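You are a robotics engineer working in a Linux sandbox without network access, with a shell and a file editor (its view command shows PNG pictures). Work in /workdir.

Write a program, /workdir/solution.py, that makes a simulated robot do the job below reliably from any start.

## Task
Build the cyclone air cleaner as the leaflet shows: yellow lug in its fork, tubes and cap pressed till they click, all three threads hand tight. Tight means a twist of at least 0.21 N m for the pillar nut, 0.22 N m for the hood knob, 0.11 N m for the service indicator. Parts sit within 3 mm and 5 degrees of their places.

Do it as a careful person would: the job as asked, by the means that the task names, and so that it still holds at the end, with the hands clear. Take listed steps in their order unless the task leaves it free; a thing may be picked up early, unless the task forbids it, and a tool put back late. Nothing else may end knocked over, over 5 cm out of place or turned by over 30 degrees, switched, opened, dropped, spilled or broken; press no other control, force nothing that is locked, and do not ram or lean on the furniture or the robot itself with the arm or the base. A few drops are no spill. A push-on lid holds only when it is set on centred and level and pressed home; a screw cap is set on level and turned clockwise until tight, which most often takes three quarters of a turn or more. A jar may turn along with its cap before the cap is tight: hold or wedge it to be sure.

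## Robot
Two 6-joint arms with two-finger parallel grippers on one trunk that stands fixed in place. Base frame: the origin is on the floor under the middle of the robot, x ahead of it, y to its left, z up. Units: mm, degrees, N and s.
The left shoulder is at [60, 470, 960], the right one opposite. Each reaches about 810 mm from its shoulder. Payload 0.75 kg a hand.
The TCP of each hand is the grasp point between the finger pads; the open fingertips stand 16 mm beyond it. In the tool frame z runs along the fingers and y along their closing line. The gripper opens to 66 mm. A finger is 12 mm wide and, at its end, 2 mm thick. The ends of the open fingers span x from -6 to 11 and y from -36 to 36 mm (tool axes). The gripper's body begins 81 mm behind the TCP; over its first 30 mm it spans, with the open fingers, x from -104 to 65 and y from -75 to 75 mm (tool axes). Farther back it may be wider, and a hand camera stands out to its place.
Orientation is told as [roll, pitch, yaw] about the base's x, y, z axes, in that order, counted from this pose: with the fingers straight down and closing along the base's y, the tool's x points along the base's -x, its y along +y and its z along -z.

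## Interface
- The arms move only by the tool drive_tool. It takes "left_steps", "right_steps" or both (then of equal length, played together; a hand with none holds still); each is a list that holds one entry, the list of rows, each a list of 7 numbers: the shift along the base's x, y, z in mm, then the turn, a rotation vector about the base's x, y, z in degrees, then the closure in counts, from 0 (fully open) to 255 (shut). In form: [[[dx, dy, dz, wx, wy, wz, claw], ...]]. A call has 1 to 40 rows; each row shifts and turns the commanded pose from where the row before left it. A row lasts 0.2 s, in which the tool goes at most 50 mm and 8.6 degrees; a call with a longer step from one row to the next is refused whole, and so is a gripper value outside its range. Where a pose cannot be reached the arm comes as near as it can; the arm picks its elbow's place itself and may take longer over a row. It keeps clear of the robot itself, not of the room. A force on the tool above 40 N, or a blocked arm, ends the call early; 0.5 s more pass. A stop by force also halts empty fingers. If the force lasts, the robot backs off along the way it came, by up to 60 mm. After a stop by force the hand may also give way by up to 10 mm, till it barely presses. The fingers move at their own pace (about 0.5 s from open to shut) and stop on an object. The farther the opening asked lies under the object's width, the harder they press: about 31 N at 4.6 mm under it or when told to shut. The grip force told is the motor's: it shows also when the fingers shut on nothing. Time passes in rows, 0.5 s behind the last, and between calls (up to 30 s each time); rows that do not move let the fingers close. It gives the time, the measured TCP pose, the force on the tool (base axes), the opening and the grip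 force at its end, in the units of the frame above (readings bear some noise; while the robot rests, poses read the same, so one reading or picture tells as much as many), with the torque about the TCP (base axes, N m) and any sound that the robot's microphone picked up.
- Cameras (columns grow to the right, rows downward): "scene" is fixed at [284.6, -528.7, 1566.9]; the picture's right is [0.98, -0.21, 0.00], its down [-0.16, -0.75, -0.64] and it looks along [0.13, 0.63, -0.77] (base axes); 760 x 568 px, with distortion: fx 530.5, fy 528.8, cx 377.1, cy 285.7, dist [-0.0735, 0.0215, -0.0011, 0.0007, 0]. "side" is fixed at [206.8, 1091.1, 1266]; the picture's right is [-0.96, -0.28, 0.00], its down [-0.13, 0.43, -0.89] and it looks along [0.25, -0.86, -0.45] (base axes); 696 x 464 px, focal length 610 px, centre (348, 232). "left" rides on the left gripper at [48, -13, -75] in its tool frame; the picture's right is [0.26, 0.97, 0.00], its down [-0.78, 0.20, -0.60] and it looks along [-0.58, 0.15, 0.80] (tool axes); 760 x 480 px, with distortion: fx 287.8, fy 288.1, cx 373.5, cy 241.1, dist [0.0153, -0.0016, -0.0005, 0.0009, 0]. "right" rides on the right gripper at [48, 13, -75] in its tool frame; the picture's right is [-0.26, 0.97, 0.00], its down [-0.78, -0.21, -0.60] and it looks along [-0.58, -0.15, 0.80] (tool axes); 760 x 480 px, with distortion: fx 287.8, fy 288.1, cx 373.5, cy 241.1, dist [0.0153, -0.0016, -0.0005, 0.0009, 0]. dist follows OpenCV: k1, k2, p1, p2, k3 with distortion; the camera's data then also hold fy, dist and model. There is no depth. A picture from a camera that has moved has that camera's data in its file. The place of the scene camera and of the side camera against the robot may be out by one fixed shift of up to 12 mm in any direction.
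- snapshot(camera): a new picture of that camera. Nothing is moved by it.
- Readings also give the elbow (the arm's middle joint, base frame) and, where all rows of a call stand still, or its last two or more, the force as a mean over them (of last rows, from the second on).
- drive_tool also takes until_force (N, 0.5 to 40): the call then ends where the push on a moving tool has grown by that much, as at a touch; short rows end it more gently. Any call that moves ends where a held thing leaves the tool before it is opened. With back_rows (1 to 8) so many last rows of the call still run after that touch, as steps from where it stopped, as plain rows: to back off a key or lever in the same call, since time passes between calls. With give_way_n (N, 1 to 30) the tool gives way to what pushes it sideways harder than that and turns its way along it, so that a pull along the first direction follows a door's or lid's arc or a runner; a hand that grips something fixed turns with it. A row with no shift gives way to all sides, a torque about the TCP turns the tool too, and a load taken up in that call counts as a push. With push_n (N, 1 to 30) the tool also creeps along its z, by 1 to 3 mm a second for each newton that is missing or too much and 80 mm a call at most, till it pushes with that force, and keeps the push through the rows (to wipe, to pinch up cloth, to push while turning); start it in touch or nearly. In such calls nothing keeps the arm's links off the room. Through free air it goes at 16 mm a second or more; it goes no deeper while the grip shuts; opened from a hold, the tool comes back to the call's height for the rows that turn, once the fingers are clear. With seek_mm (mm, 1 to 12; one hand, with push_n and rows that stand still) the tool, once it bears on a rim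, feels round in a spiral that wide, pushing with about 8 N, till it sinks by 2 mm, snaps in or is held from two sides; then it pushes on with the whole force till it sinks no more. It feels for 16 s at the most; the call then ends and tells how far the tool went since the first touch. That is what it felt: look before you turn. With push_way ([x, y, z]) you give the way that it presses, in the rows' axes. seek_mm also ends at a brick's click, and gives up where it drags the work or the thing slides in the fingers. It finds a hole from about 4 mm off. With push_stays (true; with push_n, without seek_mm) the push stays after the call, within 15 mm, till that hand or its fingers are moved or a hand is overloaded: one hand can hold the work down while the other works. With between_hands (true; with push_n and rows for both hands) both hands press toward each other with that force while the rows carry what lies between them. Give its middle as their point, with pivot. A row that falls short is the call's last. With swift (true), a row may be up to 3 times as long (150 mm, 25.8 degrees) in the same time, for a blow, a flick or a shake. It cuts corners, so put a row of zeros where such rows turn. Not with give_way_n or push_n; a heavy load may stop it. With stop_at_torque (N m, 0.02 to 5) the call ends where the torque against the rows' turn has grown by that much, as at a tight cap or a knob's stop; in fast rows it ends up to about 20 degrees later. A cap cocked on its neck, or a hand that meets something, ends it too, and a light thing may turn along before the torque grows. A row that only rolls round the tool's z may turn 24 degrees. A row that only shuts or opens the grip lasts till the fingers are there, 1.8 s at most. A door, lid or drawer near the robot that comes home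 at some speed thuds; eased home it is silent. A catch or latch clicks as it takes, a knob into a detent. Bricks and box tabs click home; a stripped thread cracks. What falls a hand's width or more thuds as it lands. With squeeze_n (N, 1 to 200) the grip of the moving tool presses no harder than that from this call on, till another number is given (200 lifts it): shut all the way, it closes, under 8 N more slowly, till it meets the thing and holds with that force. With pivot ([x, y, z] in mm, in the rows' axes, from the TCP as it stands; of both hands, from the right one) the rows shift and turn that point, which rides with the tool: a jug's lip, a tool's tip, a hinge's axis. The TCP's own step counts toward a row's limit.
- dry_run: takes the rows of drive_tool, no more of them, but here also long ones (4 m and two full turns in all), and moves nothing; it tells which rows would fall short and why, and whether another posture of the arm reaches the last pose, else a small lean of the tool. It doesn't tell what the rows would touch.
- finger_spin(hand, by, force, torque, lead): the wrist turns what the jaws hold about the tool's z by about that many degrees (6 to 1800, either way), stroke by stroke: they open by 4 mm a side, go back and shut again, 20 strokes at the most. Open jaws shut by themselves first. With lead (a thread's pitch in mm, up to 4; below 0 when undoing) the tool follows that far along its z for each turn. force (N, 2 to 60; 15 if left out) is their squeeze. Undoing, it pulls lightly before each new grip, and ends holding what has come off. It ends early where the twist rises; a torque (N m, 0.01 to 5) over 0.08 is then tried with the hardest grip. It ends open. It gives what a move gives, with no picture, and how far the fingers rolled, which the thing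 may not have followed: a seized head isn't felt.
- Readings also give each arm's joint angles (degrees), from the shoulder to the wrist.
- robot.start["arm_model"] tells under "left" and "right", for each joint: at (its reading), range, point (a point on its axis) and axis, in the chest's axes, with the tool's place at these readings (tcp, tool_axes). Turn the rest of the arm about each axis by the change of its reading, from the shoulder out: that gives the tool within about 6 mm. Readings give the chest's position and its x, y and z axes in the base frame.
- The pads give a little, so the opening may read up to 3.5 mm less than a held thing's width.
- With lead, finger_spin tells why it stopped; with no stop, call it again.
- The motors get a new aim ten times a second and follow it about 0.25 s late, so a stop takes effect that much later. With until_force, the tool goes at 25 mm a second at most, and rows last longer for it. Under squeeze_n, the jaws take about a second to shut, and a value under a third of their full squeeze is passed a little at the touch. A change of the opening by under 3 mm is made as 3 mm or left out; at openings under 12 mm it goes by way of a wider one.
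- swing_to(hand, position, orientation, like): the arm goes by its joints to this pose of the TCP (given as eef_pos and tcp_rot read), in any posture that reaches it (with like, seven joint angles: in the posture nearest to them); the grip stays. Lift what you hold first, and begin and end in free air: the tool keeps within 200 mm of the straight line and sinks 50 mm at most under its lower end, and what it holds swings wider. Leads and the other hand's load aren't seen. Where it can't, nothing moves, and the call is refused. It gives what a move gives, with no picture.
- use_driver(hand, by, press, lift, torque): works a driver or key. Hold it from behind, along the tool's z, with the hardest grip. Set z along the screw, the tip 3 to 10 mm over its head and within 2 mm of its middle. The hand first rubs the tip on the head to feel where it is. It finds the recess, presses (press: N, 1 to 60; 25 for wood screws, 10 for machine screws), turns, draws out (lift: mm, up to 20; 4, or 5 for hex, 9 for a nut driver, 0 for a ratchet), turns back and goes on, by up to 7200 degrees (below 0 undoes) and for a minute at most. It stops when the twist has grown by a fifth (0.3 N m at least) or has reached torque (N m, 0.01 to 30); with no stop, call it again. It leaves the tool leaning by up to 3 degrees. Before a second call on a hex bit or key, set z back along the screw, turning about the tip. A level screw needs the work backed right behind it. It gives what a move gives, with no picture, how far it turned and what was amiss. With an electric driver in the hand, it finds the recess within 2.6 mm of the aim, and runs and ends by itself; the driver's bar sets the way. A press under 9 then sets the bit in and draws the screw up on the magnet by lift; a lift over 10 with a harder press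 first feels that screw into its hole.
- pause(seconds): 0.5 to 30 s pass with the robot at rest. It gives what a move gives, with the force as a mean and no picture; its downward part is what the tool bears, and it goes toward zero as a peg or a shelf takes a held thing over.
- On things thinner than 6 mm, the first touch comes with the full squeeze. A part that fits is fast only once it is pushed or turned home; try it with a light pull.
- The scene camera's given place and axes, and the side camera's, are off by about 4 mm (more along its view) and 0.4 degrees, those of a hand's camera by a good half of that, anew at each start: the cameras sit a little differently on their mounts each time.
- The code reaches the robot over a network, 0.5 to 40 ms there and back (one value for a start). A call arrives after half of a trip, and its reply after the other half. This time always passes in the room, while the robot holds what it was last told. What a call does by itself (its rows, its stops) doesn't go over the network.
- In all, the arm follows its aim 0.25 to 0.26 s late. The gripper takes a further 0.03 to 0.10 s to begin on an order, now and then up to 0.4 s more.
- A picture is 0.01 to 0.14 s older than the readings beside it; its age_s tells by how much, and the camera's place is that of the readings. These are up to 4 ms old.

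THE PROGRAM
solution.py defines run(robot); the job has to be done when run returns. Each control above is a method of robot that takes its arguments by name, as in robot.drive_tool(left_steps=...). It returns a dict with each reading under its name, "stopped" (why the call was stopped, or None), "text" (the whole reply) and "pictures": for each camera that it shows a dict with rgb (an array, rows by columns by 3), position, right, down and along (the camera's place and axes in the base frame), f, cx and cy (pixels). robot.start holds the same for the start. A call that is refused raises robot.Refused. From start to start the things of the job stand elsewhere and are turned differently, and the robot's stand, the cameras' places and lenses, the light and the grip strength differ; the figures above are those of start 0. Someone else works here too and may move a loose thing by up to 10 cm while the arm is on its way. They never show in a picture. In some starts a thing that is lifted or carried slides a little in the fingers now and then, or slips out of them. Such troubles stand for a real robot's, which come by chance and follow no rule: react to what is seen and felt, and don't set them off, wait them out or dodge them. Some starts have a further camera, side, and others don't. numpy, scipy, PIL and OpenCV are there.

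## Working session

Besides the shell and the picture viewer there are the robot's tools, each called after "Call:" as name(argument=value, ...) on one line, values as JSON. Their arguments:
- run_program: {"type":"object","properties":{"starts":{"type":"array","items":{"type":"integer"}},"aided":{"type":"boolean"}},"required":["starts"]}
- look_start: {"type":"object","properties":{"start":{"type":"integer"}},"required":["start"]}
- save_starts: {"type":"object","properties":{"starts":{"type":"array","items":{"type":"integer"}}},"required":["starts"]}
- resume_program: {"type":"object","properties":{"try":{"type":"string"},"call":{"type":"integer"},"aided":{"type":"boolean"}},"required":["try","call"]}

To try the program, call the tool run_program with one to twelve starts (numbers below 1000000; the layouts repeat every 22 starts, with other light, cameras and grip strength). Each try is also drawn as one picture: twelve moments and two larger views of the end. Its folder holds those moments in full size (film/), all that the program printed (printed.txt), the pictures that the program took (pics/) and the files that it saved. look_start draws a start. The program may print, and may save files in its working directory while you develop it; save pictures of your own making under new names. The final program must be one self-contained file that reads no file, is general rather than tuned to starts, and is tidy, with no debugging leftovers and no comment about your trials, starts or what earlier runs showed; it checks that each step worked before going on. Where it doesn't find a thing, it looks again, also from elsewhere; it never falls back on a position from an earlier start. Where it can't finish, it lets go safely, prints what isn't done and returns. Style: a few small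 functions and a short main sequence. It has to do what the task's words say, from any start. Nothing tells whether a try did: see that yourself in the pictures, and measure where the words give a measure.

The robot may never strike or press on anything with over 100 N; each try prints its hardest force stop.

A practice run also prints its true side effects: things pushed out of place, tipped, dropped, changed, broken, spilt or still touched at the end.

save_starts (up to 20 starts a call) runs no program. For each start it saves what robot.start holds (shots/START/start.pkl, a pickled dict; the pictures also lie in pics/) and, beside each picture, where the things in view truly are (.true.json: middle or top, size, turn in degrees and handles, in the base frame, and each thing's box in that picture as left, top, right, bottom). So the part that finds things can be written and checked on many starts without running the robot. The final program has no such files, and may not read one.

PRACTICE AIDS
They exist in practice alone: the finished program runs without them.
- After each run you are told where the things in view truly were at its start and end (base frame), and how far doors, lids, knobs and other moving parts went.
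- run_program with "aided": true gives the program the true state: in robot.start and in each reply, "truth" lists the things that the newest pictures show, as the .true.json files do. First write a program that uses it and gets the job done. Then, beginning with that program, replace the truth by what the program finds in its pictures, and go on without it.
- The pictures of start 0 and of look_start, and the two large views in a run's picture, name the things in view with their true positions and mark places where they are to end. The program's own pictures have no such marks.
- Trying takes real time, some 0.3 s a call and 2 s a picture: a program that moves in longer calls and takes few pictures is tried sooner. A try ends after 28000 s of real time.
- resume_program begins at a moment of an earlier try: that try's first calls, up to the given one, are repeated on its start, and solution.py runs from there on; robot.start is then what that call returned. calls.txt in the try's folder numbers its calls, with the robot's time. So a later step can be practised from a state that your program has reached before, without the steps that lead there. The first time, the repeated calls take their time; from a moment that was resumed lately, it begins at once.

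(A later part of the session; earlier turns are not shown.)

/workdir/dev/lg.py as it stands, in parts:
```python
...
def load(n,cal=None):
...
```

Call:
run_program(starts=[100,101,102,103,104,105,106,107,108,109,110,111])

```text
start 100: the program ran to its end; ended at 1550 s after 1272 calls; force stops 0; side effects: none; picture: runs/051_start100/film.png
truly, at the start (base frame, mm): cleaner canister middle [567.0, 196.0, 794.0], turned 101.0 degrees; safety element middle [367.0, 411.0, 769.0], turned -49.0 degrees; main element middle [431.0, 537.0, 782.0], turned -25.0 degrees; sealing washer middle [383.0, -150.0, 768.0], turned -90.0 degrees; cyclone head middle [602.0, 481.0, 786.0], turned 14.0 degrees; rain hood middle [593.0, -76.0, 758.0], turned -90.0 degrees; pillar nut middle [447.0, -150.0, 803.0], turned -90.0 degrees; hood knob middle [513.0, -270.0, 751.0], turned 137.0 degrees; service indicator middle [446.0, -294.0, 754.0], turned 165.0 degrees; transit cap middle [527.0, -213.0, 747.0], turned -161.0 degrees; swirl tube middle [375.0, 116.0, 752.0], turned 43.0 degrees; swirl tube middle [325.0, -93.0, 753.0], turned -38.0 degrees; swirl tube middle [386.0, -284.0, 752.0], turned 87.0 degrees; swirl tube middle [419.0, 208.0, 752.0], turned 32.0 degrees; swirl tube middle [603.0, -215.0, 752.0], turned 141.0 degrees; swirl tube middle [388.0, 71.0, 752.0], turned 70.0 degrees
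truly, at the end (base frame, mm): cleaner canister middle [491.0, 263.0, 794.0], turned 100.0 degrees; safety element middle [489.0, 262.0, 777.0], turned -68.0 degrees; main element middle [489.0, 262.0, 790.0], turned -62.0 degrees; sealing washer middle [488.0, 262.0, 834.0], turned 61.0 degrees; cyclone head middle [494.0, 263.0, 864.0], turned 100.0 degrees; rain hood middle [489.0, 262.0, 914.0], turned -112.0 degrees; pillar nut middle [488.0, 262.0, 890.0], turned -152.0 degrees; hood knob middle [488.0, 262.0, 943.0], turned -136.0 degrees; service indicator middle [507.0, 151.0, 799.0], turned 36.0 degrees; transit cap middle [470.0, 371.0, 798.0], turned 19.0 degrees; swirl tube middle [496.0, 216.0, 877.0], turned -98.0 degrees; swirl tube middle [452.0, 232.0, 877.0], turned -128.0 degrees; swirl tube middle [481.0, 308.0, 877.0], turned 124.0 degrees; swirl tube middle [533.0, 245.0, 877.0], turned 83.0 degrees; swirl tube middle [445.0, 278.0, 877.0], turned 5.0 degrees; swirl tube middle [525.0, 292.0, 877.0], turned 7.0 degrees
The air cleaner is built.

start 101: the program ran to its end; ended at 1518 s after 1258 calls; force stops 0; side effects: none; picture: runs/051_start101/film.png
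truly, at the start (base frame, mm): cleaner canister middle [600.0, 209.0, 794.0], turned 129.0 degrees; safety element middle [365.0, 405.0, 769.0], turned -82.0 degrees; main element middle [405.0, 604.0, 782.0], turned -167.0 degrees; sealing washer middle [383.0, -150.0, 768.0], turned -90.0 degrees; cyclone head middle [640.0, 574.0, 786.0], turned -27.0 degrees; rain hood middle [597.0, -67.0, 758.0], turned -90.0 degrees; pillar nut middle [412.0, -303.0, 751.0], turned -171.0 degrees; hood knob middle [318.0, -30.0, 751.0], turned 39.0 degrees; service indicator middle [352.0, -276.0, 754.0], turned 12.0 degrees; transit cap middle [522.0, -240.0, 747.0], turned -65.0 degrees; swirl tube middle [316.0, 54.0, 752.0], turned -89.0 degrees; swirl tube middle [597.0, -272.0, 752.0], turned 110.0 degrees; swirl tube middle [401.0, 127.0, 752.0], turned 134.0 degrees; swirl tube middle [409.0, 294.0, 752.0], turned 116.0 degrees; swirl tube middle [623.0, -193.0, 753.0], turned -72.0 degrees; swirl tube middle [391.0, 53.0, 752.0], turned -86.0 degrees
truly, at the end (base frame, mm): cleaner canister middle [522.0, 393.0, 794.0], turned 132.0 degrees; safety element middle [520.0, 391.0, 777.0], turned -80.0 degrees; main element middle [520.0, 390.0, 790.0], turned 163.0 degrees; sealing washer middle [520.0, 390.0, 834.0], turned 88.0 degrees; cyclone head middle [524.0, 394.0, 864.0], turned 133.0 degrees; rain hood middle [520.0, 390.0, 914.0], turned 2.0 degrees; pillar nut middle [519.0, 391.0, 890.0], turned 131.0 degrees; hood knob middle [519.0, 391.0, 943.0], turned 149.0 degrees; service indicator middle [595.0, 307.0, 799.0], turned -154.0 degrees; transit cap middle [446.0, 473.0, 798.0], turned 47.0 degrees; swirl tube middle [552.0, 356.0, 877.0],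 turned -74.0 degrees; swirl tube middle [475.0, 380.0, 877.0], turned -136.0 degrees; swirl tube middle [566.0, 401.0, 877.0], turned 106.0 degrees; swirl tube middle [534.0, 436.0, 877.0], turned 106.0 degrees; swirl tube middle [488.0, 425.0, 877.0], turned 106.0 degrees; swirl tube middle [507.0, 346.0, 877.0], turned -95.0 degrees
The air cleaner is built.

start 102: the program ran to its end; ended at 1618 s after 1326 calls; force stops 0; side effects: none; picture: runs/051_start102/film.png
truly, at the start (base frame, mm): cleaner canister middle [435.0, 191.0, 794.0], turned -87.0 degrees; safety element middle [634.0, 119.0, 769.0], turned 54.0 degrees; main element middle [367.0, 515.0, 782.0], turned 18.0 degrees; sealing washer middle [388.0, -190.0, 760.0], turned -110.0 degrees; cyclone head middle [653.0, 384.0, 786.0], turned 102.0 degrees; rain hood middle [562.0, -204.0, 758.0], turned -88.0 degrees; pillar nut middle [598.0, -77.0, 751.0], turned -168.0 degrees; hood knob middle [485.0, -379.0, 751.0], turned -132.0 degrees; service indicator middle [283.0, -253.0, 759.0], turned 179.0 degrees; transit cap middle [380.0, -425.0, 747.0], turned 17.0 degrees; swirl tube middle [558.0, -344.0, 752.0], turned 113.0 degrees; swirl tube middle [459.0, -152.0, 752.0], turned -3.0 degrees; swirl tube middle [258.0, -102.0, 752.0], turned -145.0 degrees; swirl tube middle [273.0, -22.0, 752.0], turned 125.0 degrees; swirl tube middle [266.0, 62.0, 753.0], turned -7.0 degrees; swirl tube middle [279.0, -304.0, 753.0], turned 144.0 degrees
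truly, at the end (base frame, mm): cleaner canister middle [432.0, 198.0, 794.0], turned -87.0 degrees; safety element middle [435.0, 198.0, 777.0], turned 137.0 degrees; main element middle [436.0, 197.0, 790.0], turned -28.0 degrees; sealing washer middle [435.0, 198.0, 834.0], turned 165.0 degrees; cyclone head middle [430.0, 197.0, 864.0], turned -89.0 degrees; rain hood middle [436.0, 198.0, 914.0], turned 16.0 degrees; pillar nut middle [435.0, 198.0, 890.0], turned 51.0 degrees; hood knob middle [435.0, 198.0, 943.0], turned 54.0 degrees; service indicator middle [430.0, 311.0, 799.0], turned 11.0 degrees; transit cap middle [440.0, 88.0, 798.0], turned -21.0 degrees; swirl tube middle [394.0, 220.0, 877.0], turned -169.0 degrees; swirl tube middle [395.0, 173.0, 877.0], turned 134.0 degrees; swirl tube middle [475.0, 222.0, 877.0], turned 163.0 degrees; swirl tube middle [436.0, 150.0, 877.0], turned -97.0 degrees; swirl tube middle [477.0, 175.0, 877.0], turned 19.0 degrees; swirl tube middle [434.0, 244.0, 877.0], turned 60.0 degrees
The air cleaner is built.

start 103: the program ran to its end; ended at 1603 s after 1317 calls; force stops 0; side effects: none; picture: runs/051_start103/film.png
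truly, at the start (base frame, mm): cleaner canister middle [566.0, 105.0, 794.0], turned 172.0 degrees; safety element middle [423.0, 552.0, 769.0], turned 156.0 degrees; main element middle [387.0, 434.0, 782.0], turned -100.0 degrees; sealing washer middle [427.0, -249.0, 760.0], turned -105.0 degrees; cyclone head middle [581.0, 369.0, 786.0], turned 149.0 degrees; rain hood middle [587.0, -94.0, 758.0], turned -93.0 degrees; pillar nut middle [666.0, -241.0, 751.0], turned -138.0 degrees; hood knob middle [430.0, -350.0, 751.0], turned 148.0 degrees; service indicator middle [322.0, -100.0, 754.0], turned 173.0 degrees; transit cap middle [524.0, -361.0, 747.0], turned 141.0 degrees; swirl tube middle [331.0, 105.0, 752.0], turned -78.0 degrees; swirl tube middle [385.0, -92.0, 773.0], turned -90.0 degrees; swirl tube middle [608.0, -326.0, 752.0], turned -136.0 degrees; swirl tube middle [417.0, 244.0, 752.0], turned -50.0 degrees; swirl tube middle [318.0, -289.0, 752.0], turned -70.0 degrees; swirl tube middle [329.0, 34.0, 753.0], turned 31.0 degrees
truly, at the end (base frame, mm): cleaner canister middle [397.0, 177.0, 794.0], turned 172.0 degrees; safety element middle [397.0, 174.0, 777.0], turned 108.0 degrees; main element middle [397.0, 173.0, 790.0], turned -129.0 degrees; sealing washer middle [397.0, 174.0, 834.0], turned -34.0 degrees; cyclone head middle [398.0, 178.0, 864.0], turned 172.0 degrees; rain hood middle [397.0, 174.0, 914.0], turned 161.0 degrees; pillar nut middle [397.0, 174.0, 890.0], turned -64.0 degrees; hood knob middle [397.0, 174.0, 943.0], turned -160.0 degrees; service indicator middle [509.0, 158.0, 799.0], turned 86.0 degrees; transit cap middle [288.0, 190.0, 798.0], turned -128.0 degrees; swirl tube middle [368.0, 136.0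, 877.0], turned -105.0 degrees; swirl tube middle [444.0, 167.0, 877.0], turned 173.0 degrees; swirl tube middle [380.0, 217.0, 877.0], turned 124.0 degrees; swirl tube middle [415.0, 130.0, 877.0], turned -106.0 degrees; swirl tube middle [351.0, 180.0, 877.0], turned -4.0 degrees; swirl tube middle [426.0, 211.0, 877.0], turned 65.0 degrees
The air cleaner is built.

start 104: the program ran to its end; ended at 1553 s after 1267 calls; force stops 0; side effects: none; picture: runs/051_start104/film.png
truly, at the start (base frame, mm): cleaner canister middle [621.0, 259.0, 794.0], turned 73.0 degrees; safety element middle [456.0, 319.0, 769.0], turned -27.0 degrees; main element middle [384.0, 678.0, 782.0], turned 115.0 degrees; sealing washer middle [425.0, -150.0, 760.0], turned -89.0 degrees; cyclone head middle [679.0, 624.0, 786.0], turned 21.0 degrees; rain hood middle [593.0, -18.0, 758.0], turned 173.0 degrees; pillar nut middle [625.0, -166.0, 751.0], turned -82.0 degrees; hood knob middle [366.0, -183.0, 769.0], turned 147.0 degrees; service indicator middle [475.0, -242.0, 754.0], turned 71.0 degrees; transit cap middle [550.0, -155.0, 747.0], turned -90.0 degrees; swirl tube middle [418.0, 171.0, 752.0], turned -92.0 degrees; swirl tube middle [335.0, 112.0, 752.0], turned 25.0 degrees; swirl tube middle [570.0, -212.0, 752.0], turned -155.0 degrees; swirl tube middle [396.0, 246.0, 752.0], turned 89.0 degrees; swirl tube middle [363.0, 321.0, 752.0], turned -137.0 degrees; swirl tube middle [622.0, -225.0, 752.0], turned -108.0 degrees
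truly, at the end (base frame, mm): cleaner canister middle [540.0, 313.0, 794.0], turned 73.0 degrees; safety element middle [537.0, 313.0, 777.0], turned -24.0 degrees; main element middle [538.0, 313.0, 790.0], turned 69.0 degrees; sealing washer middle [537.0, 313.0, 834.0], turned 56.0 degrees; cyclone head middle [543.0, 312.0, 864.0], turned 72.0 degrees; rain hood middle [538.0, 313.0, 914.0], turned -82.0 degrees; pillar nut middle [537.0, 314.0, 890.0], turned 89.0 degrees; hood knob middle [537.0, 314.0, 943.0], turned 175.0 degrees; service indicator middle [504.0, 205.0, 799.0], turned -128.0 degrees; transit cap middle [570.0, 419.0, 798.0], turned 116.0 degrees; swirl tube middle [524.0, 269.0, 877.0], turned -115.0 degrees; swirl tube middle [584.0, 324.0, 877.0], turned 100.0 degrees; swirl tube middle [492.0, 304.0, 877.0], turned -136.0 degrees; swirl tube middle [570.0, 279.0, 877.0], turned -88.0 degrees; swirl tube middle [553.0, 359.0, 877.0], turned 96.0 degrees; swirl tube middle [507.0, 349.0, 877.0], turned -61.0 degrees
The air cleaner is built.

start 105: the program ran to its end; ended at 1575 s after 1315 calls; force stops 0; side effects: none; picture: runs/051_start105/film.png
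truly, at the start (base frame, mm): cleaner canister middle [532.0, 265.0, 794.0], turned -89.0 degrees; safety element middle [363.0, 316.0, 769.0], turned 3.0 degrees; main element middle [336.0, 607.0, 782.0], turned -118.0 degrees; sealing washer middle [333.0, -150.0, 768.0], turned -90.0 degrees; cyclone head middle [605.0, 543.0, 786.0], turned -169.0 degrees; rain hood middle [560.0, -47.0, 758.0], turned -90.0 degrees; pillar nut middle [281.0, -101.0, 751.0], turned 156.0 degrees; hood knob middle [385.0, -317.0, 766.0], turned 95.0 degrees; service indicator middle [479.0, -305.0, 754.0], turned -124.0 degrees; transit cap middle [367.0, -320.0, 747.0], turned 138.0 degrees; swirl tube middle [355.0, 224.0, 752.0], turned -109.0 degrees; swirl tube middle [532.0, -211.0, 752.0], turned -120.0 degrees; swirl tube middle [452.0, -204.0, 752.0], turned 8.0 degrees; swirl tube middle [301.0, 58.0, 752.0], turned 79.0 degrees; swirl tube middle [655.0, 119.0, 752.0], turned -119.0 degrees; swirl tube middle [286.0, -265.0, 752.0], turned 149.0 degrees
truly, at the end (base frame, mm): cleaner canister middle [467.0, 325.0, 794.0], turned -92.0 degrees; safety element middle [471.0, 326.0, 777.0], turned -18.0 degrees; main element middle [471.0, 325.0, 790.0], turned -161.0 degrees; sealing washer middle [471.0, 325.0, 834.0], turned 7.0 degrees; cyclone head middle [465.0, 326.0, 864.0], turned -93.0 degrees; rain hood middle [470.0, 325.0, 914.0], turned 19.0 degrees; pillar nut middle [470.0, 325.0, 890.0], turned 13.0 degrees; hood knob middle [470.0, 325.0, 943.0], turned 134.0 degrees; service indicator middle [475.0, 438.0, 799.0], turned 89.0 degrees; transit cap middle [466.0, 215.0, 798.0], turned 69.0 degrees; swirl tube middle [509.0, 300.0, 877.0],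 turned -70.0 degrees; swirl tube middle [430.0, 351.0, 877.0], turned 172.0 degrees; swirl tube middle [428.0, 304.0, 877.0], turned -130.0 degrees; swirl tube middle [511.0, 347.0, 877.0], turned 80.0 degrees; swirl tube middle [467.0, 279.0, 877.0], turned -92.0 degrees; swirl tube middle [472.0, 373.0, 877.0], turned 119.0 degrees
The air cleaner is built.

start 106: the program ran to its end; ended at 2354 s after 1635 calls; force stops 0; side effects: cy tube on the floor; picture: runs/051_start106/film.png
truly, at the start (base frame, mm): cleaner canister middle [604.0, 131.0, 794.0], turned 76.0 degrees; safety element middle [386.0, 254.0, 769.0], turned 74.0 degrees; main element middle [431.0, 470.0, 782.0], turned 94.0 degrees; sealing washer middle [434.0, -307.0, 760.0], turned -92.0 degrees; cyclone head middle [603.0, 413.0, 786.0], turned -101.0 degrees; rain hood middle [612.0, -177.0, 758.0], turned -88.0 degrees; pillar nut middle [559.0, -368.0, 751.0], turned -170.0 degrees; hood knob middle [623.0, -309.0, 751.0], turned 138.0 degrees; service indicator middle [367.0, -44.0, 754.0], turned 75.0 degrees; transit cap middle [577.0, -306.0, 747.0], turned 11.0 degrees; swirl tube middle [349.0, 70.0, 752.0], turned -159.0 degrees; swirl tube middle [392.0, -386.0, 752.0], turned -152.0 degrees; swirl tube middle [368.0, 142.0, 752.0], turned 56.0 degrees; swirl tube middle [422.0, 108.0, 752.0], turned 102.0 degrees; swirl tube middle [330.0, -239.0, 753.0], turned 168.0 degrees; swirl tube middle [456.0, -389.0, 753.0], turned 3.0 degrees
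truly, at the end (base frame, mm): cleaner canister middle [481.0, 194.0, 794.0], turned 66.0 degrees; safety element middle [478.0, 196.0, 777.0], turned 71.0 degrees; main element middle [478.0, 196.0, 790.0], turned 63.0 degrees; sealing washer middle [478.0, 196.0, 834.0], turned -96.0 degrees; cyclone head middle [483.0, 193.0, 864.0], turned 66.0 degrees; rain hood middle [612.0, -177.0, 758.0], turned -88.0 degrees; pillar nut middle [478.0, 196.0, 890.0], turned 11.0 degrees; hood knob middle [623.0, -309.0, 751.0], turned 138.0 degrees; service indicator middle [432.0, 93.0, 799.0], turned -153.0 degrees; transit cap middle [523.0, 296.0, 798.0], turned 17.0 degrees; swirl tube middle [525.0, 200.0, 877.0], turned -101.0 degrees; swirl tube middle [392.0, -386.0, 752.0], turned -152.0 degrees; swirl tube middle [459.0, 152.0, 877.0], turned -112.0 degrees; swirl tube middle [506.0, 157.0, 877.0], turned -103.0 degrees; swirl tube middle [291.0, -538.0, 12.0], turned 39.0 degrees; swirl tube middle [456.0, -389.0, 753.0], turned 3.0 degrees
Trouble: the tube is not in its place.
Trouble: the tube slipped out of the fingers.
Trouble: the tube is nowhere to be seen.
Trouble: the tube is nowhere to be seen.
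Trouble: the tube is nowhere to be seen.
Trouble: the tube is nowhere to be seen.
Trouble: the tube is nowhere to be seen.
Trouble: the tube is nowhere to be seen.
Not done: tube, tube, tube, hood, knob.

start 107: the program ran to its end; ended at 2146 s after 1679 calls; force stops 1, the hardest at 46 N; side effects: none; picture: runs/051_start107/film.png
truly, at the start (base frame, mm): cleaner canister middle [541.0, 172.0, 794.0], turned 1.0 degrees; safety element middle [383.0, 315.0, 769.0], turned 134.0 degrees; main element middle [510.0, 559.0, 782.0], turned -169.0 degrees; sealing washer middle [383.0, -250.0, 768.0], turned -98.0 degrees; cyclone head middle [550.0, 395.0, 786.0], turned -81.0 degrees; rain hood middle [615.0, -165.0, 758.0], turned -90.0 degrees; pillar nut middle [476.0, -361.0, 760.0], turned -71.0 degrees; hood knob middle [517.0, -32.0, 751.0], turned 77.0 degrees; service indicator middle [422.0, -398.0, 754.0], turned -54.0 degrees; transit cap middle [565.0, -295.0, 747.0], turned 11.0 degrees; swirl tube middle [411.0, 14.0, 752.0], turned -67.0 degrees; swirl tube middle [328.0, 178.0, 752.0], turned 41.0 degrees; swirl tube middle [561.0, -387.0, 752.0], turned -145.0 degrees; swirl tube middle [615.0, -369.0, 752.0], turned 94.0 degrees; swirl tube middle [614.0, -38.0, 753.0], turned 154.0 degrees; swirl tube middle [502.0, -88.0, 752.0], turned -5.0 degrees
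truly, at the end (base frame, mm): cleaner canister middle [451.0, 200.0, 794.0], turned -3.0 degrees; safety element middle [451.0, 204.0, 777.0], turned 128.0 degrees; main element middle [451.0, 203.0, 790.0], turned 144.0 degrees; sealing washer middle [451.0, 203.0, 834.0], turned -23.0 degrees; cyclone head middle [452.0, 198.0, 864.0], turned -4.0 degrees; rain hood middle [452.0, 203.0, 914.0], turned -45.0 degrees; pillar nut middle [451.0, 203.0, 890.0], turned -71.0 degrees; hood knob middle [451.0, 203.0, 943.0], turned -90.0 degrees; service indicator middle [339.0, 210.0, 799.0], turned -93.0 degrees; transit cap middle [561.0, 197.0, 798.0], turned 59.0 degrees; swirl tube middle [499.0, 199.0, 877.0], turned 78.0 degrees; swirl tube middle [473.0, 160.0, 877.0], turned -103.0 degrees; swirl tube middle [405.0, 206.0, 877.0], turned -148.0 degrees; swirl tube middle [432.0, 245.0, 877.0], turned 131.0 degrees; swirl tube middle [479.0, 242.0, 877.0], turned 44.0 degrees; swirl tube middle [426.0, 164.0, 877.0], turned -67.0 degrees
Trouble: the nut does not go in.
The air cleaner is built.

start 108: the program ran to its end; ended at 1811 s after 1535 calls; force stops 0; side effects: none; picture: runs/051_start108/film.png
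truly, at the start (base frame, mm): cleaner canister middle [528.0, 198.0, 794.0], turned -91.0 degrees; safety element middle [421.0, 389.0, 769.0], turned -99.0 degrees; main element middle [345.0, 563.0, 782.0], turned 130.0 degrees; sealing washer middle [333.0, -150.0, 768.0], turned -90.0 degrees; cyclone head middle [533.0, 568.0, 786.0], turned -151.0 degrees; rain hood middle [565.0, -65.0, 758.0], turned -90.0 degrees; pillar nut middle [348.0, 82.0, 751.0], turned -20.0 degrees; hood knob middle [276.0, 23.0, 751.0], turned 135.0 degrees; service indicator middle [267.0, -175.0, 754.0], turned 92.0 degrees; transit cap middle [481.0, -263.0, 747.0], turned 177.0 degrees; swirl tube middle [369.0, -273.0, 752.0], turned 81.0 degrees; swirl tube middle [450.0, 17.0, 752.0], turned 180.0 degrees; swirl tube middle [399.0, -153.0, 773.0], turned -117.0 degrees; swirl tube middle [582.0, -199.0, 752.0], turned 30.0 degrees; swirl tube middle [455.0, -62.0, 752.0], turned -14.0 degrees; swirl tube middle [314.0, 214.0, 753.0], turned 131.0 degrees
truly, at the end (base frame, mm): cleaner canister middle [481.0, 240.0, 794.0], turned -95.0 degrees; safety element middle [484.0, 240.0, 777.0], turned -119.0 degrees; main element middle [485.0, 239.0, 790.0], turned 76.0 degrees; sealing washer middle [484.0, 240.0, 834.0], turned -92.0 degrees; cyclone head middle [480.0, 240.0, 864.0], turned -96.0 degrees; rain hood middle [484.0, 239.0, 914.0], turned -83.0 degrees; pillar nut middle [484.0, 240.0, 890.0], turned 66.0 degrees; hood knob middle [484.0, 240.0, 943.0], turned -139.0 degrees; service indicator middle [495.0, 352.0, 799.0], turned 76.0 degrees; transit cap middle [474.0, 130.0, 798.0], turned 159.0 degrees; swirl tube middle [489.0, 286.0, 877.0],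 turned 113.0 degrees; swirl tube middle [442.0, 220.0, 877.0], turned -143.0 degrees; swirl tube middle [480.0, 192.0, 877.0], turned -4.0 degrees; swirl tube middle [446.0, 266.0, 877.0], turned 156.0 degrees; swirl tube middle [527.0, 258.0, 877.0], turned 93.0 degrees; swirl tube middle [523.0, 212.0, 877.0], turned -104.0 degrees
Trouble: the washer does not go in.
Trouble: the nut is not between the fingers.
The air cleaner is built.

start 109: the program ran to its end; ended at 1680 s after 1331 calls; force stops 0; side effects: none; picture: runs/051_start109/film.png
truly, at the start (base frame, mm): cleaner canister middle [537.0, 200.0, 794.0], turned -90.0 degrees; safety element middle [406.0, 331.0, 769.0], turned -144.0 degrees; main element middle [395.0, 472.0, 782.0], turned -31.0 degrees; sealing washer middle [397.0, -183.0, 760.0], turned -120.0 degrees; cyclone head middle [573.0, 490.0, 786.0], turned 105.0 degrees; rain hood middle [604.0, -69.0, 758.0], turned -91.0 degrees; pillar nut middle [514.0, -283.0, 751.0], turned -8.0 degrees; hood knob middle [453.0, -186.0, 769.0], turned 9.0 degrees; service indicator middle [318.0, -37.0, 754.0], turned 101.0 degrees; transit cap middle [582.0, -204.0, 747.0], turned -74.0 degrees; swirl tube middle [333.0, 102.0, 752.0], turned 85.0 degrees; swirl tube middle [447.0, -301.0, 752.0], turned 93.0 degrees; swirl tube middle [331.0, -272.0, 752.0], turned -155.0 degrees; swirl tube middle [684.0, 96.0, 752.0], turned 113.0 degrees; swirl tube middle [320.0, 188.0, 752.0], turned -137.0 degrees; swirl tube middle [419.0, 146.0, 753.0], turned 170.0 degrees
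truly, at the end (base frame, mm): cleaner canister middle [481.0, 248.0, 794.0], turned -88.0 degrees; safety element middle [484.0, 248.0, 777.0], turned -152.0 degrees; main element middle [484.0, 248.0, 790.0], turned -58.0 degrees; sealing washer middle [484.0, 248.0, 834.0], turned 125.0 degrees; cyclone head middle [480.0, 247.0, 864.0], turned -89.0 degrees; rain hood middle [485.0, 248.0, 914.0], turned -122.0 degrees; pillar nut middle [484.0, 248.0, 890.0], turned 10.0 degrees; hood knob middle [484.0, 248.0, 943.0], turned 120.0 degrees; service indicator middle [480.0, 361.0, 799.0], turned 24.0 degrees; transit cap middle [489.0, 138.0, 798.0], turned -159.0 degrees; swirl tube middle [486.0, 200.0, 877.0], turned -107.0 degrees; swirl tube middle [443.0, 270.0, 877.0], turned -69.0 degrees; swirl tube middle [484.0, 294.0, 877.0], turned 114.0 degrees; swirl tube middle [445.0, 223.0, 877.0], turned 144.0 degrees; swirl tube middle [525.0, 272.0, 877.0], turned 90.0 degrees; swirl tube middle [526.0, 225.0, 877.0], turned 75.0 degrees
The air cleaner is built.

start 110: the program ran to its end; ended at 1525 s after 1256 calls; force stops 0; side effects: none; picture: runs/051_start110/film.png
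truly, at the start (base frame, mm): cleaner canister middle [602.0, 262.0, 794.0], turned 57.0 degrees; safety element middle [514.0, 507.0, 769.0], turned -169.0 degrees; main element middle [487.0, 630.0, 782.0], turned 91.0 degrees; sealing washer middle [394.0, -118.0, 765.0], turned -81.0 degrees; cyclone head middle [647.0, 532.0, 786.0], turned -97.0 degrees; rain hood middle [607.0, -1.0, 758.0], turned -87.0 degrees; pillar nut middle [621.0, -179.0, 751.0], turned -130.0 degrees; hood knob middle [505.0, -251.0, 751.0], turned 6.0 degrees; service indicator middle [330.0, -194.0, 754.0], turned 91.0 degrees; transit cap middle [397.0, -257.0, 747.0], turned 86.0 degrees; swirl tube middle [346.0, 214.0, 752.0], turned -68.0 degrees; swirl tube middle [409.0, 343.0, 752.0], turned -57.0 degrees; swirl tube middle [366.0, 115.0, 752.0], turned 45.0 degrees; swirl tube middle [346.0, 328.0, 752.0], turned -101.0 degrees; swirl tube middle [422.0, 235.0, 753.0], turned 178.0 degrees; swirl tube middle [394.0, 286.0, 753.0], turned 44.0 degrees
truly, at the end (base frame, mm): cleaner canister middle [513.0, 280.0, 794.0], turned 51.0 degrees; safety element middle [510.0, 281.0, 777.0], turned 162.0 degrees; main element middle [510.0, 282.0, 790.0], turned 39.0 degrees; sealing washer middle [510.0, 282.0, 834.0], turned 118.0 degrees; cyclone head middle [515.0, 278.0, 864.0], turned 51.0 degrees; rain hood middle [511.0, 281.0, 914.0], turned 47.0 degrees; pillar nut middle [511.0, 282.0, 890.0], turned -68.0 degrees; hood knob middle [511.0, 282.0, 943.0], turned 115.0 degrees; service indicator middle [440.0, 194.0, 799.0], turned -98.0 degrees; transit cap middle [579.0, 367.0, 798.0], turned -81.0 degrees; swirl tube middle [494.0, 325.0, 877.0], turned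 114.0 degrees; swirl tube middle [557.0, 274.0, 877.0], turned 94.0 degrees; swirl tube middle [481.0, 245.0, 877.0], turned -97.0 degrees; swirl tube middle [465.0, 289.0, 877.0], turned -158.0 degrees; swirl tube middle [541.0, 318.0, 877.0], turned 48.0 degrees; swirl tube middle [528.0, 237.0, 877.0], turned -140.0 degrees
The air cleaner is built.

start 111: the program ran to its end; ended at 1574 s after 1281 calls; force stops 0; side effects: none; picture: runs/051_start111/film.png
truly, at the start (base frame, mm): cleaner canister middle [533.0, 202.0, 794.0], turned -91.0 degrees; safety element middle [373.0, 519.0, 769.0], turned -161.0 degrees; main element middle [372.0, 235.0, 782.0], turned 96.0 degrees; sealing washer middle [423.0, -190.0, 760.0], turned -67.0 degrees; cyclone head middle [639.0, 549.0, 786.0], turned -129.0 degrees; rain hood middle [615.0, -65.0, 758.0], turned -90.0 degrees; pillar nut middle [419.0, 118.0, 752.0], turned -92.0 degrees; hood knob middle [522.0, -271.0, 751.0], turned 170.0 degrees; service indicator middle [319.0, 38.0, 754.0], turned 4.0 degrees; transit cap middle [641.0, -218.0, 747.0], turned -35.0 degrees; swirl tube middle [322.0, -82.0, 752.0], turned -177.0 degrees; swirl tube middle [501.0, -37.0, 753.0], turned 158.0 degrees; swirl tube middle [320.0, -10.0, 752.0], turned -135.0 degrees; swirl tube middle [645.0, 92.0, 753.0], turned -59.0 degrees; swirl tube middle [432.0, -297.0, 753.0], turned 130.0 degrees; swirl tube middle [333.0, -274.0, 753.0], turned 75.0 degrees
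truly, at the end (base frame, mm): cleaner canister middle [497.0, 339.0, 794.0], turned -93.0 degrees; safety element middle [500.0, 340.0, 777.0], turned 178.0 degrees; main element middle [500.0, 340.0, 790.0], turned 124.0 degrees; sealing washer middle [500.0, 339.0, 834.0], turned -99.0 degrees; cyclone head middle [496.0, 340.0, 864.0], turned -93.0 degrees; rain hood middle [501.0, 339.0, 914.0], turned 62.0 degrees; pillar nut middle [500.0, 339.0, 890.0], turned 112.0 degrees; hood knob middle [500.0, 339.0, 943.0], turned -117.0 degrees; service indicator middle [505.0, 452.0, 799.0], turned 94.0 degrees; transit cap middle [495.0, 229.0, 798.0], turned -17.0 degrees; swirl tube middle [542.0, 361.0, 877.0], turned 90.0 degrees; swirl tube middle [498.0, 292.0, 877.0], turned -126.0 degrees; swirl tube middle [540.0, 314.0, 877.0], turned -71.0 degrees; swirl tube middle [503.0, 386.0, 877.0], turned 120.0 degrees; swirl tube middle [461.0, 365.0, 877.0], turned 117.0 degrees; swirl tube middle [459.0, 318.0, 877.0], turned -131.0 degrees
The air cleaner is built.
```

```bash
cd /workdir/runs/051_start106; ls | head; wc -l calls.txt; grep -n -i "left the tool\|thud" calls.txt | cut -c1-250 | head; head -c 600 calls.txt
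```

```text
calls.txt
film
film.png
pics
printed.txt
solution.py
1630 calls.txt
1 1.6 s swing_to
2 5.0 s swing_to
3 6.1 s pause
4 6.1 s snapshot
5 8.8 s swing_to
6 9.8 s pause
7 9.9 s snapshot
8 11.7 s swing_to
9 12.8 s pause
10 12.8 s snapshot
11 14.6 s swing_to
12 15.6 s pause
13 15.6 s snapshot
14 17.5 s swing_to
15 18.6 s pause
16 18.6 s snapshot
17 21.6 s swing_to
18 22.6 s pause
19 22.7 s snapshot
20 24.7 s swing_to
21 25.7 s pause
22 25.7 s snapshot
23 27.7 s swing_to
24 28.8 s pause
25 28.8 s snapshot
26 31.0 s swing_to
27 32.1 s pause
28 32.1 s snapshot
29 33.8 s swing_to
30 34.8 s pause
31 34.8 s snapshot
32 37.5 s swing_to
33 40.0 s swing_to
34 41.0 s pause
35 
```

View /workdir/runs/051_start107/film.png

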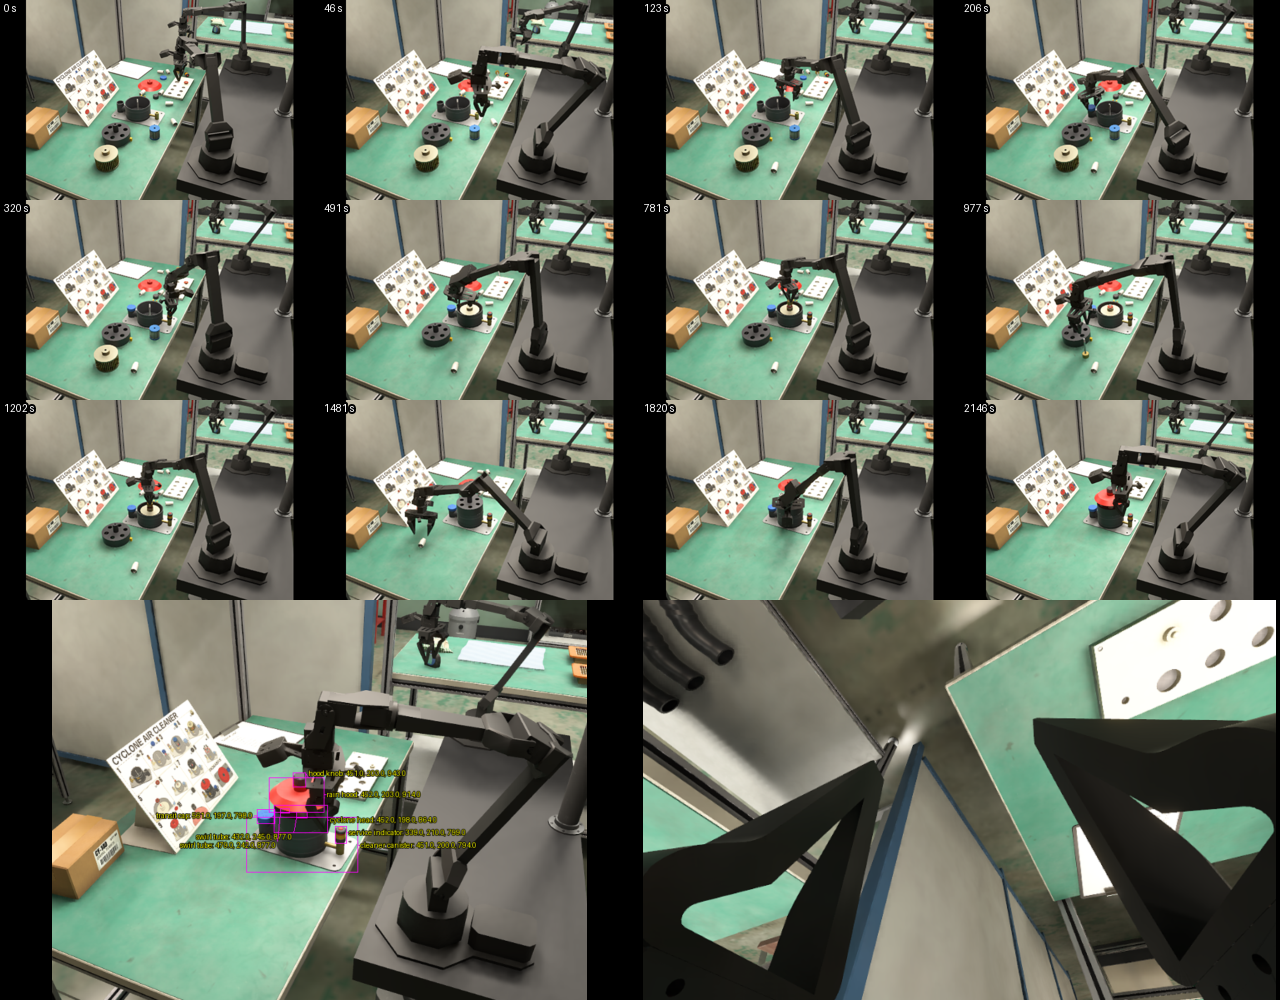

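View /workdir/runs/051_start106/film.png

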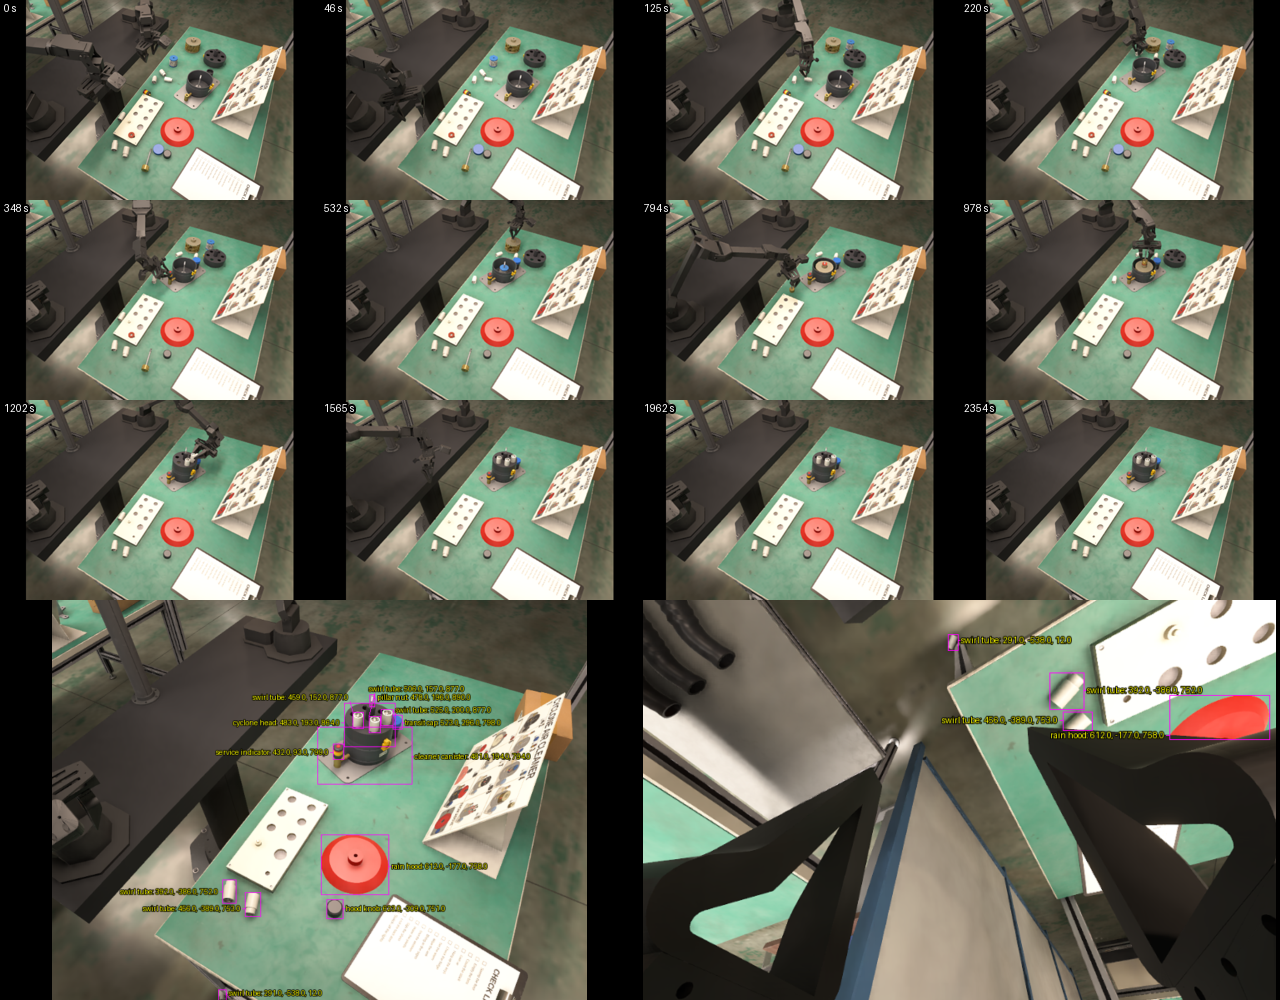

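```bash
cd /workdir/runs/051_start106; ls pics | grep png | tail -150 | head -60 | tr '\n' ' '; awk '$2>1290 && $2<1420' calls.txt | awk '{printf "%s:%s:%s ",$1,$2,substr($4,1,5)}'
```

```text
1487_left.png 1490_left.png 1493_left.png 1496_left.png 1499_left.png 1502_left.png 1505_left.png 1508_left.png 1511_left.png 1514_left.png 1517_left.png 1520_left.png 1524_right.png 1527_right.png 1530_right.png 1533_right.png 1536_right.png 1539_right.png 1542_right.png 1545_right.png 1548_right.png 154_left.png 1551_right.png 1556_left.png 1559_left.png 1562_left.png 1565_left.png 1568_left.png 1571_left.png 1574_left.png 1577_left.png 1580_left.png 1583_left.png 1586_left.png 1589_left.png 158_left.png 1592_left.png 1595_left.png 1599_right.png 1602_right.png 1605_right.png 1608_right.png 1611_right.png 1614_right.png 1617_right.png 161_left.png 1620_right.png 1623_right.png 1626_right.png 1631_left.png 1634_left.png 1637_left.png 1640_left.png 1643_left.png 1646_left.png 1649_left.png 164_left.png 1652_left.png 1655_left.png 1658_left.png 1025:1316.0:swing 1026:1317.0:pause 1027:1317.0:snaps 1028:1318.2:drive 1029:1319.4:drive 1030:1320.6:drive 1031:1321.7:drive 1032:1322.7:drive 1033:1324.4:drive 1034:1325.4:swing 1035:1327.3:swing 1036:1328.7:swing 1037:1330.0:swing 1038:1331.1:swing 1039:1332.1:pause 1040:1332.2:snaps 1041:1333.7:drive 1042:1334.9:drive 1043:1336.1:drive 1044:1337.2:drive 1045:1338.4:drive 1046:1339.5:drive 1047:1341.3:drive 1048:1343.0:drive 1049:1344.8:drive 1050:1346.5:drive 1051:1347.3:swing 1052:1348.3:drive 1053:1349.6:drive 1054:1350.6:drive 1055:1352.1:swing 1056:1353.2:pause 1057:1353.2:snaps 1058:1356.2:swing 1059:1357.2:pause 1060:1357.3:snaps 1061:1358.9:swing 1062:1360.5:swing 1063:1361.6:swing 1064:1362.7:pause 1065:1362.7:snaps 1066:1363.8:drive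 1067:1365.0:drive 1068:1366.1:drive 1069:1367.1:drive 1070:1368.6:drive 1071:1370.3:swing 1072:1372.3:swing 1073:1374.4:swing 1074:1375.3:swing 1075:1376.3:pause 1076:1376.4:snaps 1077:1377.9:drive 1078:1379.1:drive 1079:1380.2:drive 1080:1381.4:drive 1081:1382.5:drive 1082:1383.7:drive 1083:1385.0:drive 1084:1386.7:drive 1085:1388.5:drive 1086:1390.2:drive 1087:1391.0:swing 1088:1392.0:drive 1089:1393.3:drive 1090:1394.3:drive 1091:1395.2:swing 1092:1397.3:swing 1093:1398.6:swing 1094:1399.6:pause 1095:1399.7:snaps 1096:1402.2:swing 1097:1403.2:pause 1098:1403.2:snaps 1099:1408.1:swing 1100:1409.9:swing 1101:1411.0:pause 1102:1411.0:snaps 1103:1411.9:drive 1104:1413.1:drive 1105:1414.2:drive 1106:1415.4:drive 1107:1416.8:drive 1108:1418.6:drive 1109:1419.7:swing 
```

```bash
cd /workdir/runs/051_start106; awk '$1>1098 && $1<1135' calls.txt | awk '{printf "%s:%s:%s ",$1,$2,substr($4,1,5)}'; python - <<'E'
import glob,cv2,numpy as np,os
fs=sorted(glob.glob('pics/*.png'),key=lambda f:int(os.path.basename(f).split('_')[0]))
fs=[f for f in fs if 1100<=int(os.path.basename(f).split('_')[0])<=1135]
print(fs)
ims=[]
for f in fs[:6]:
    im=cv2.resize(cv2.imread(f),(570,360));cv2.putText(im,os.path.basename(f),(5,20),0,0.6,(0,255,255),2);ims.append(im)
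while len(ims)<6: ims.append(0*ims[0])
cv2.imwrite('/workdir/v/a.png',np.vstack([np.hstack(ims[i:i+2]) for i in (0,2,4)]))
E
```

```text
1099:1408.1:swing 1100:1409.9:swing 1101:1411.0:pause 1102:1411.0:snaps 1103:1411.9:drive 1104:1413.1:drive 1105:1414.2:drive 1106:1415.4:drive 1107:1416.8:drive 1108:1418.6:drive 1109:1419.7:swing 1110:1420.9:drive 1111:1422.1:swing 1112:1423.2:pause 1113:1423.2:snaps 1114:1425.6:swing 1115:1426.7:pause 1116:1426.7:snaps 1117:1430.0:swing 1118:1431.1:pause 1119:1431.1:snaps 1120:1432.6:swing 1121:1433.6:pause 1122:1433.7:snaps 1123:1465.9:swing 1124:1468.6:swing 1125:1469.6:pause 1126:1469.7:snaps 1127:1472.4:swing 1128:1473.4:pause 1129:1473.5:snaps 1130:1475.3:swing 1131:1476.3:pause 1132:1476.4:snaps 1133:1478.1:swing 1134:1479.2:pause ['pics/1102_left.png', 'pics/1120_left.png', 'pics/1123_left.png', 'pics/1128_left.png']
```

View /workdir/v/a.png

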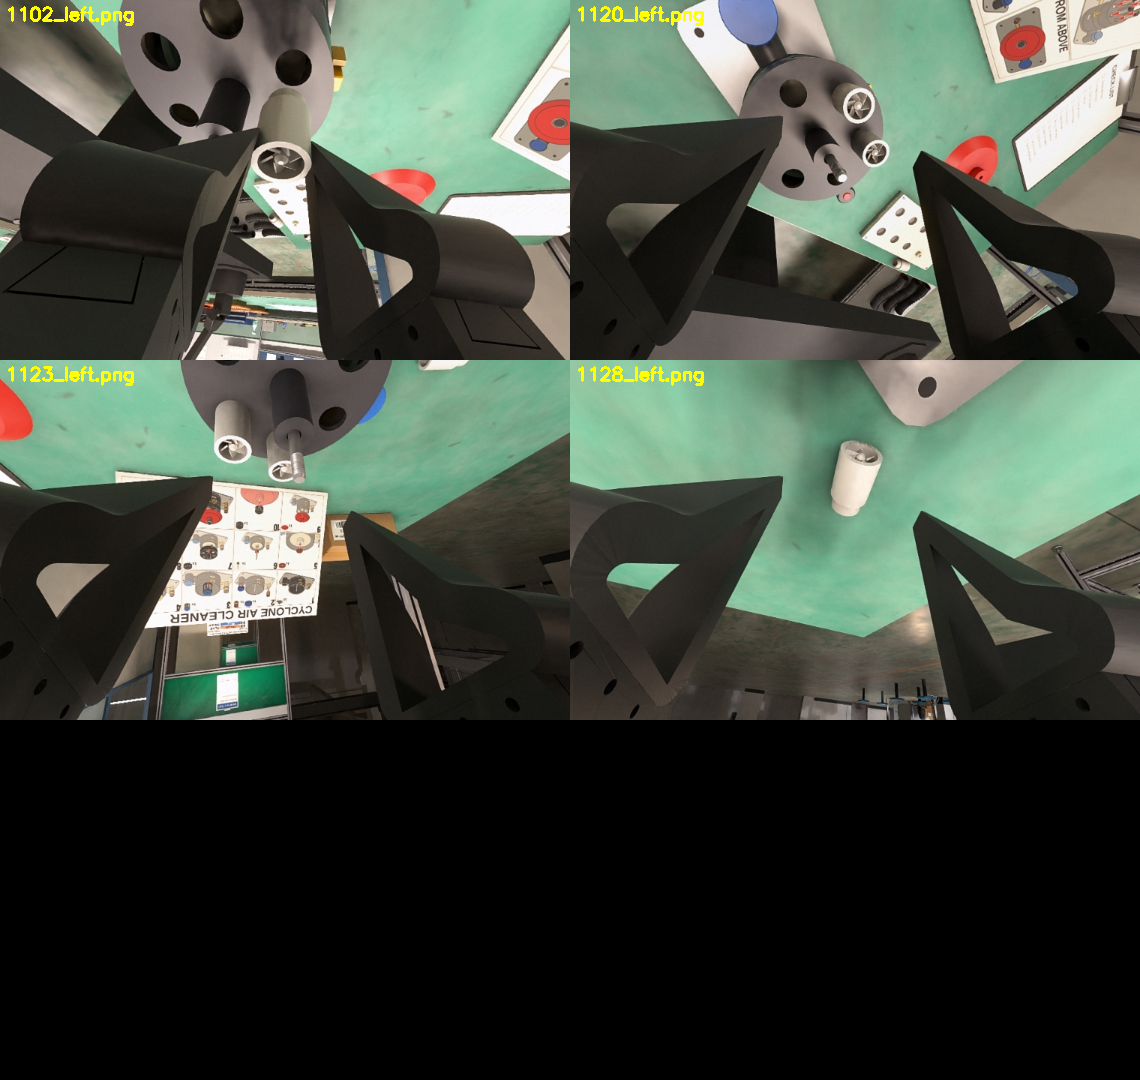

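```bash
cd /workdir/runs/051_start106; python - <<'E'
import glob,cv2,numpy as np,os,json
fs=sorted(glob.glob('pics/*.png'),key=lambda f:int(os.path.basename(f).split('_')[0]))
n=lambda f:int(os.path.basename(f).split('_')[0])
for f in fs:
    if 1128<=n(f)<=1225:
        j=f[:-4]+'.json'
        print(os.path.basename(f), np.round(json.load(open(j)).get('position',0)) if os.path.exists(j) else '',end='; ')
fs=[f for f in fs if n(f)>1128 and 'right' in f]
ims=[]
for f in fs[:4]:
    im=cv2.resize(cv2.imread(f),(570,360));cv2.putText(im,os.path.basename(f),(5,20),0,0.6,(0,255,255),2);ims.append(im)
cv2.imwrite('/workdir/v/a.png',np.vstack([np.hstack(ims[i:i+2]) for i in (0,2)]))
E
```

```text
1128_left.png [518. 312. 879.]; 1140_left.png [399. 121. 998.]; 1159_left.png [ 405.  170. 1071.]; 1162_left.png [ 546.  249. 1042.]; 1167_right.png [ 287. -229.  892.]; 1178_right.png [ 260. -224. 1036.]; 1181_right.png [ 411. -397.  993.]; 1184_right.png [ 490. -170. 1012.]; 1187_right.png [308. -12. 969.]; 1191_left.png [ 285.  732. 1021.]; 1194_left.png [ 436.  186. 1183.]; 1197_left.png [ 286.  560. 1154.]; 1200_left.png [ 465.  502. 1138.]; 1203_left.png [ 189.  602. 1209.]; 1207_left.png [ 217.  199. 1147.]; 1210_left.png [ 450.  404. 1110.]; 1213_left.png [ 563.  264. 1141.]; 1216_left.png [ 240.  288. 1162.]; 1219_left.png [ 539.  550. 1196.]; 1223_right.png [ 504. -472. 1164.]; 
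```

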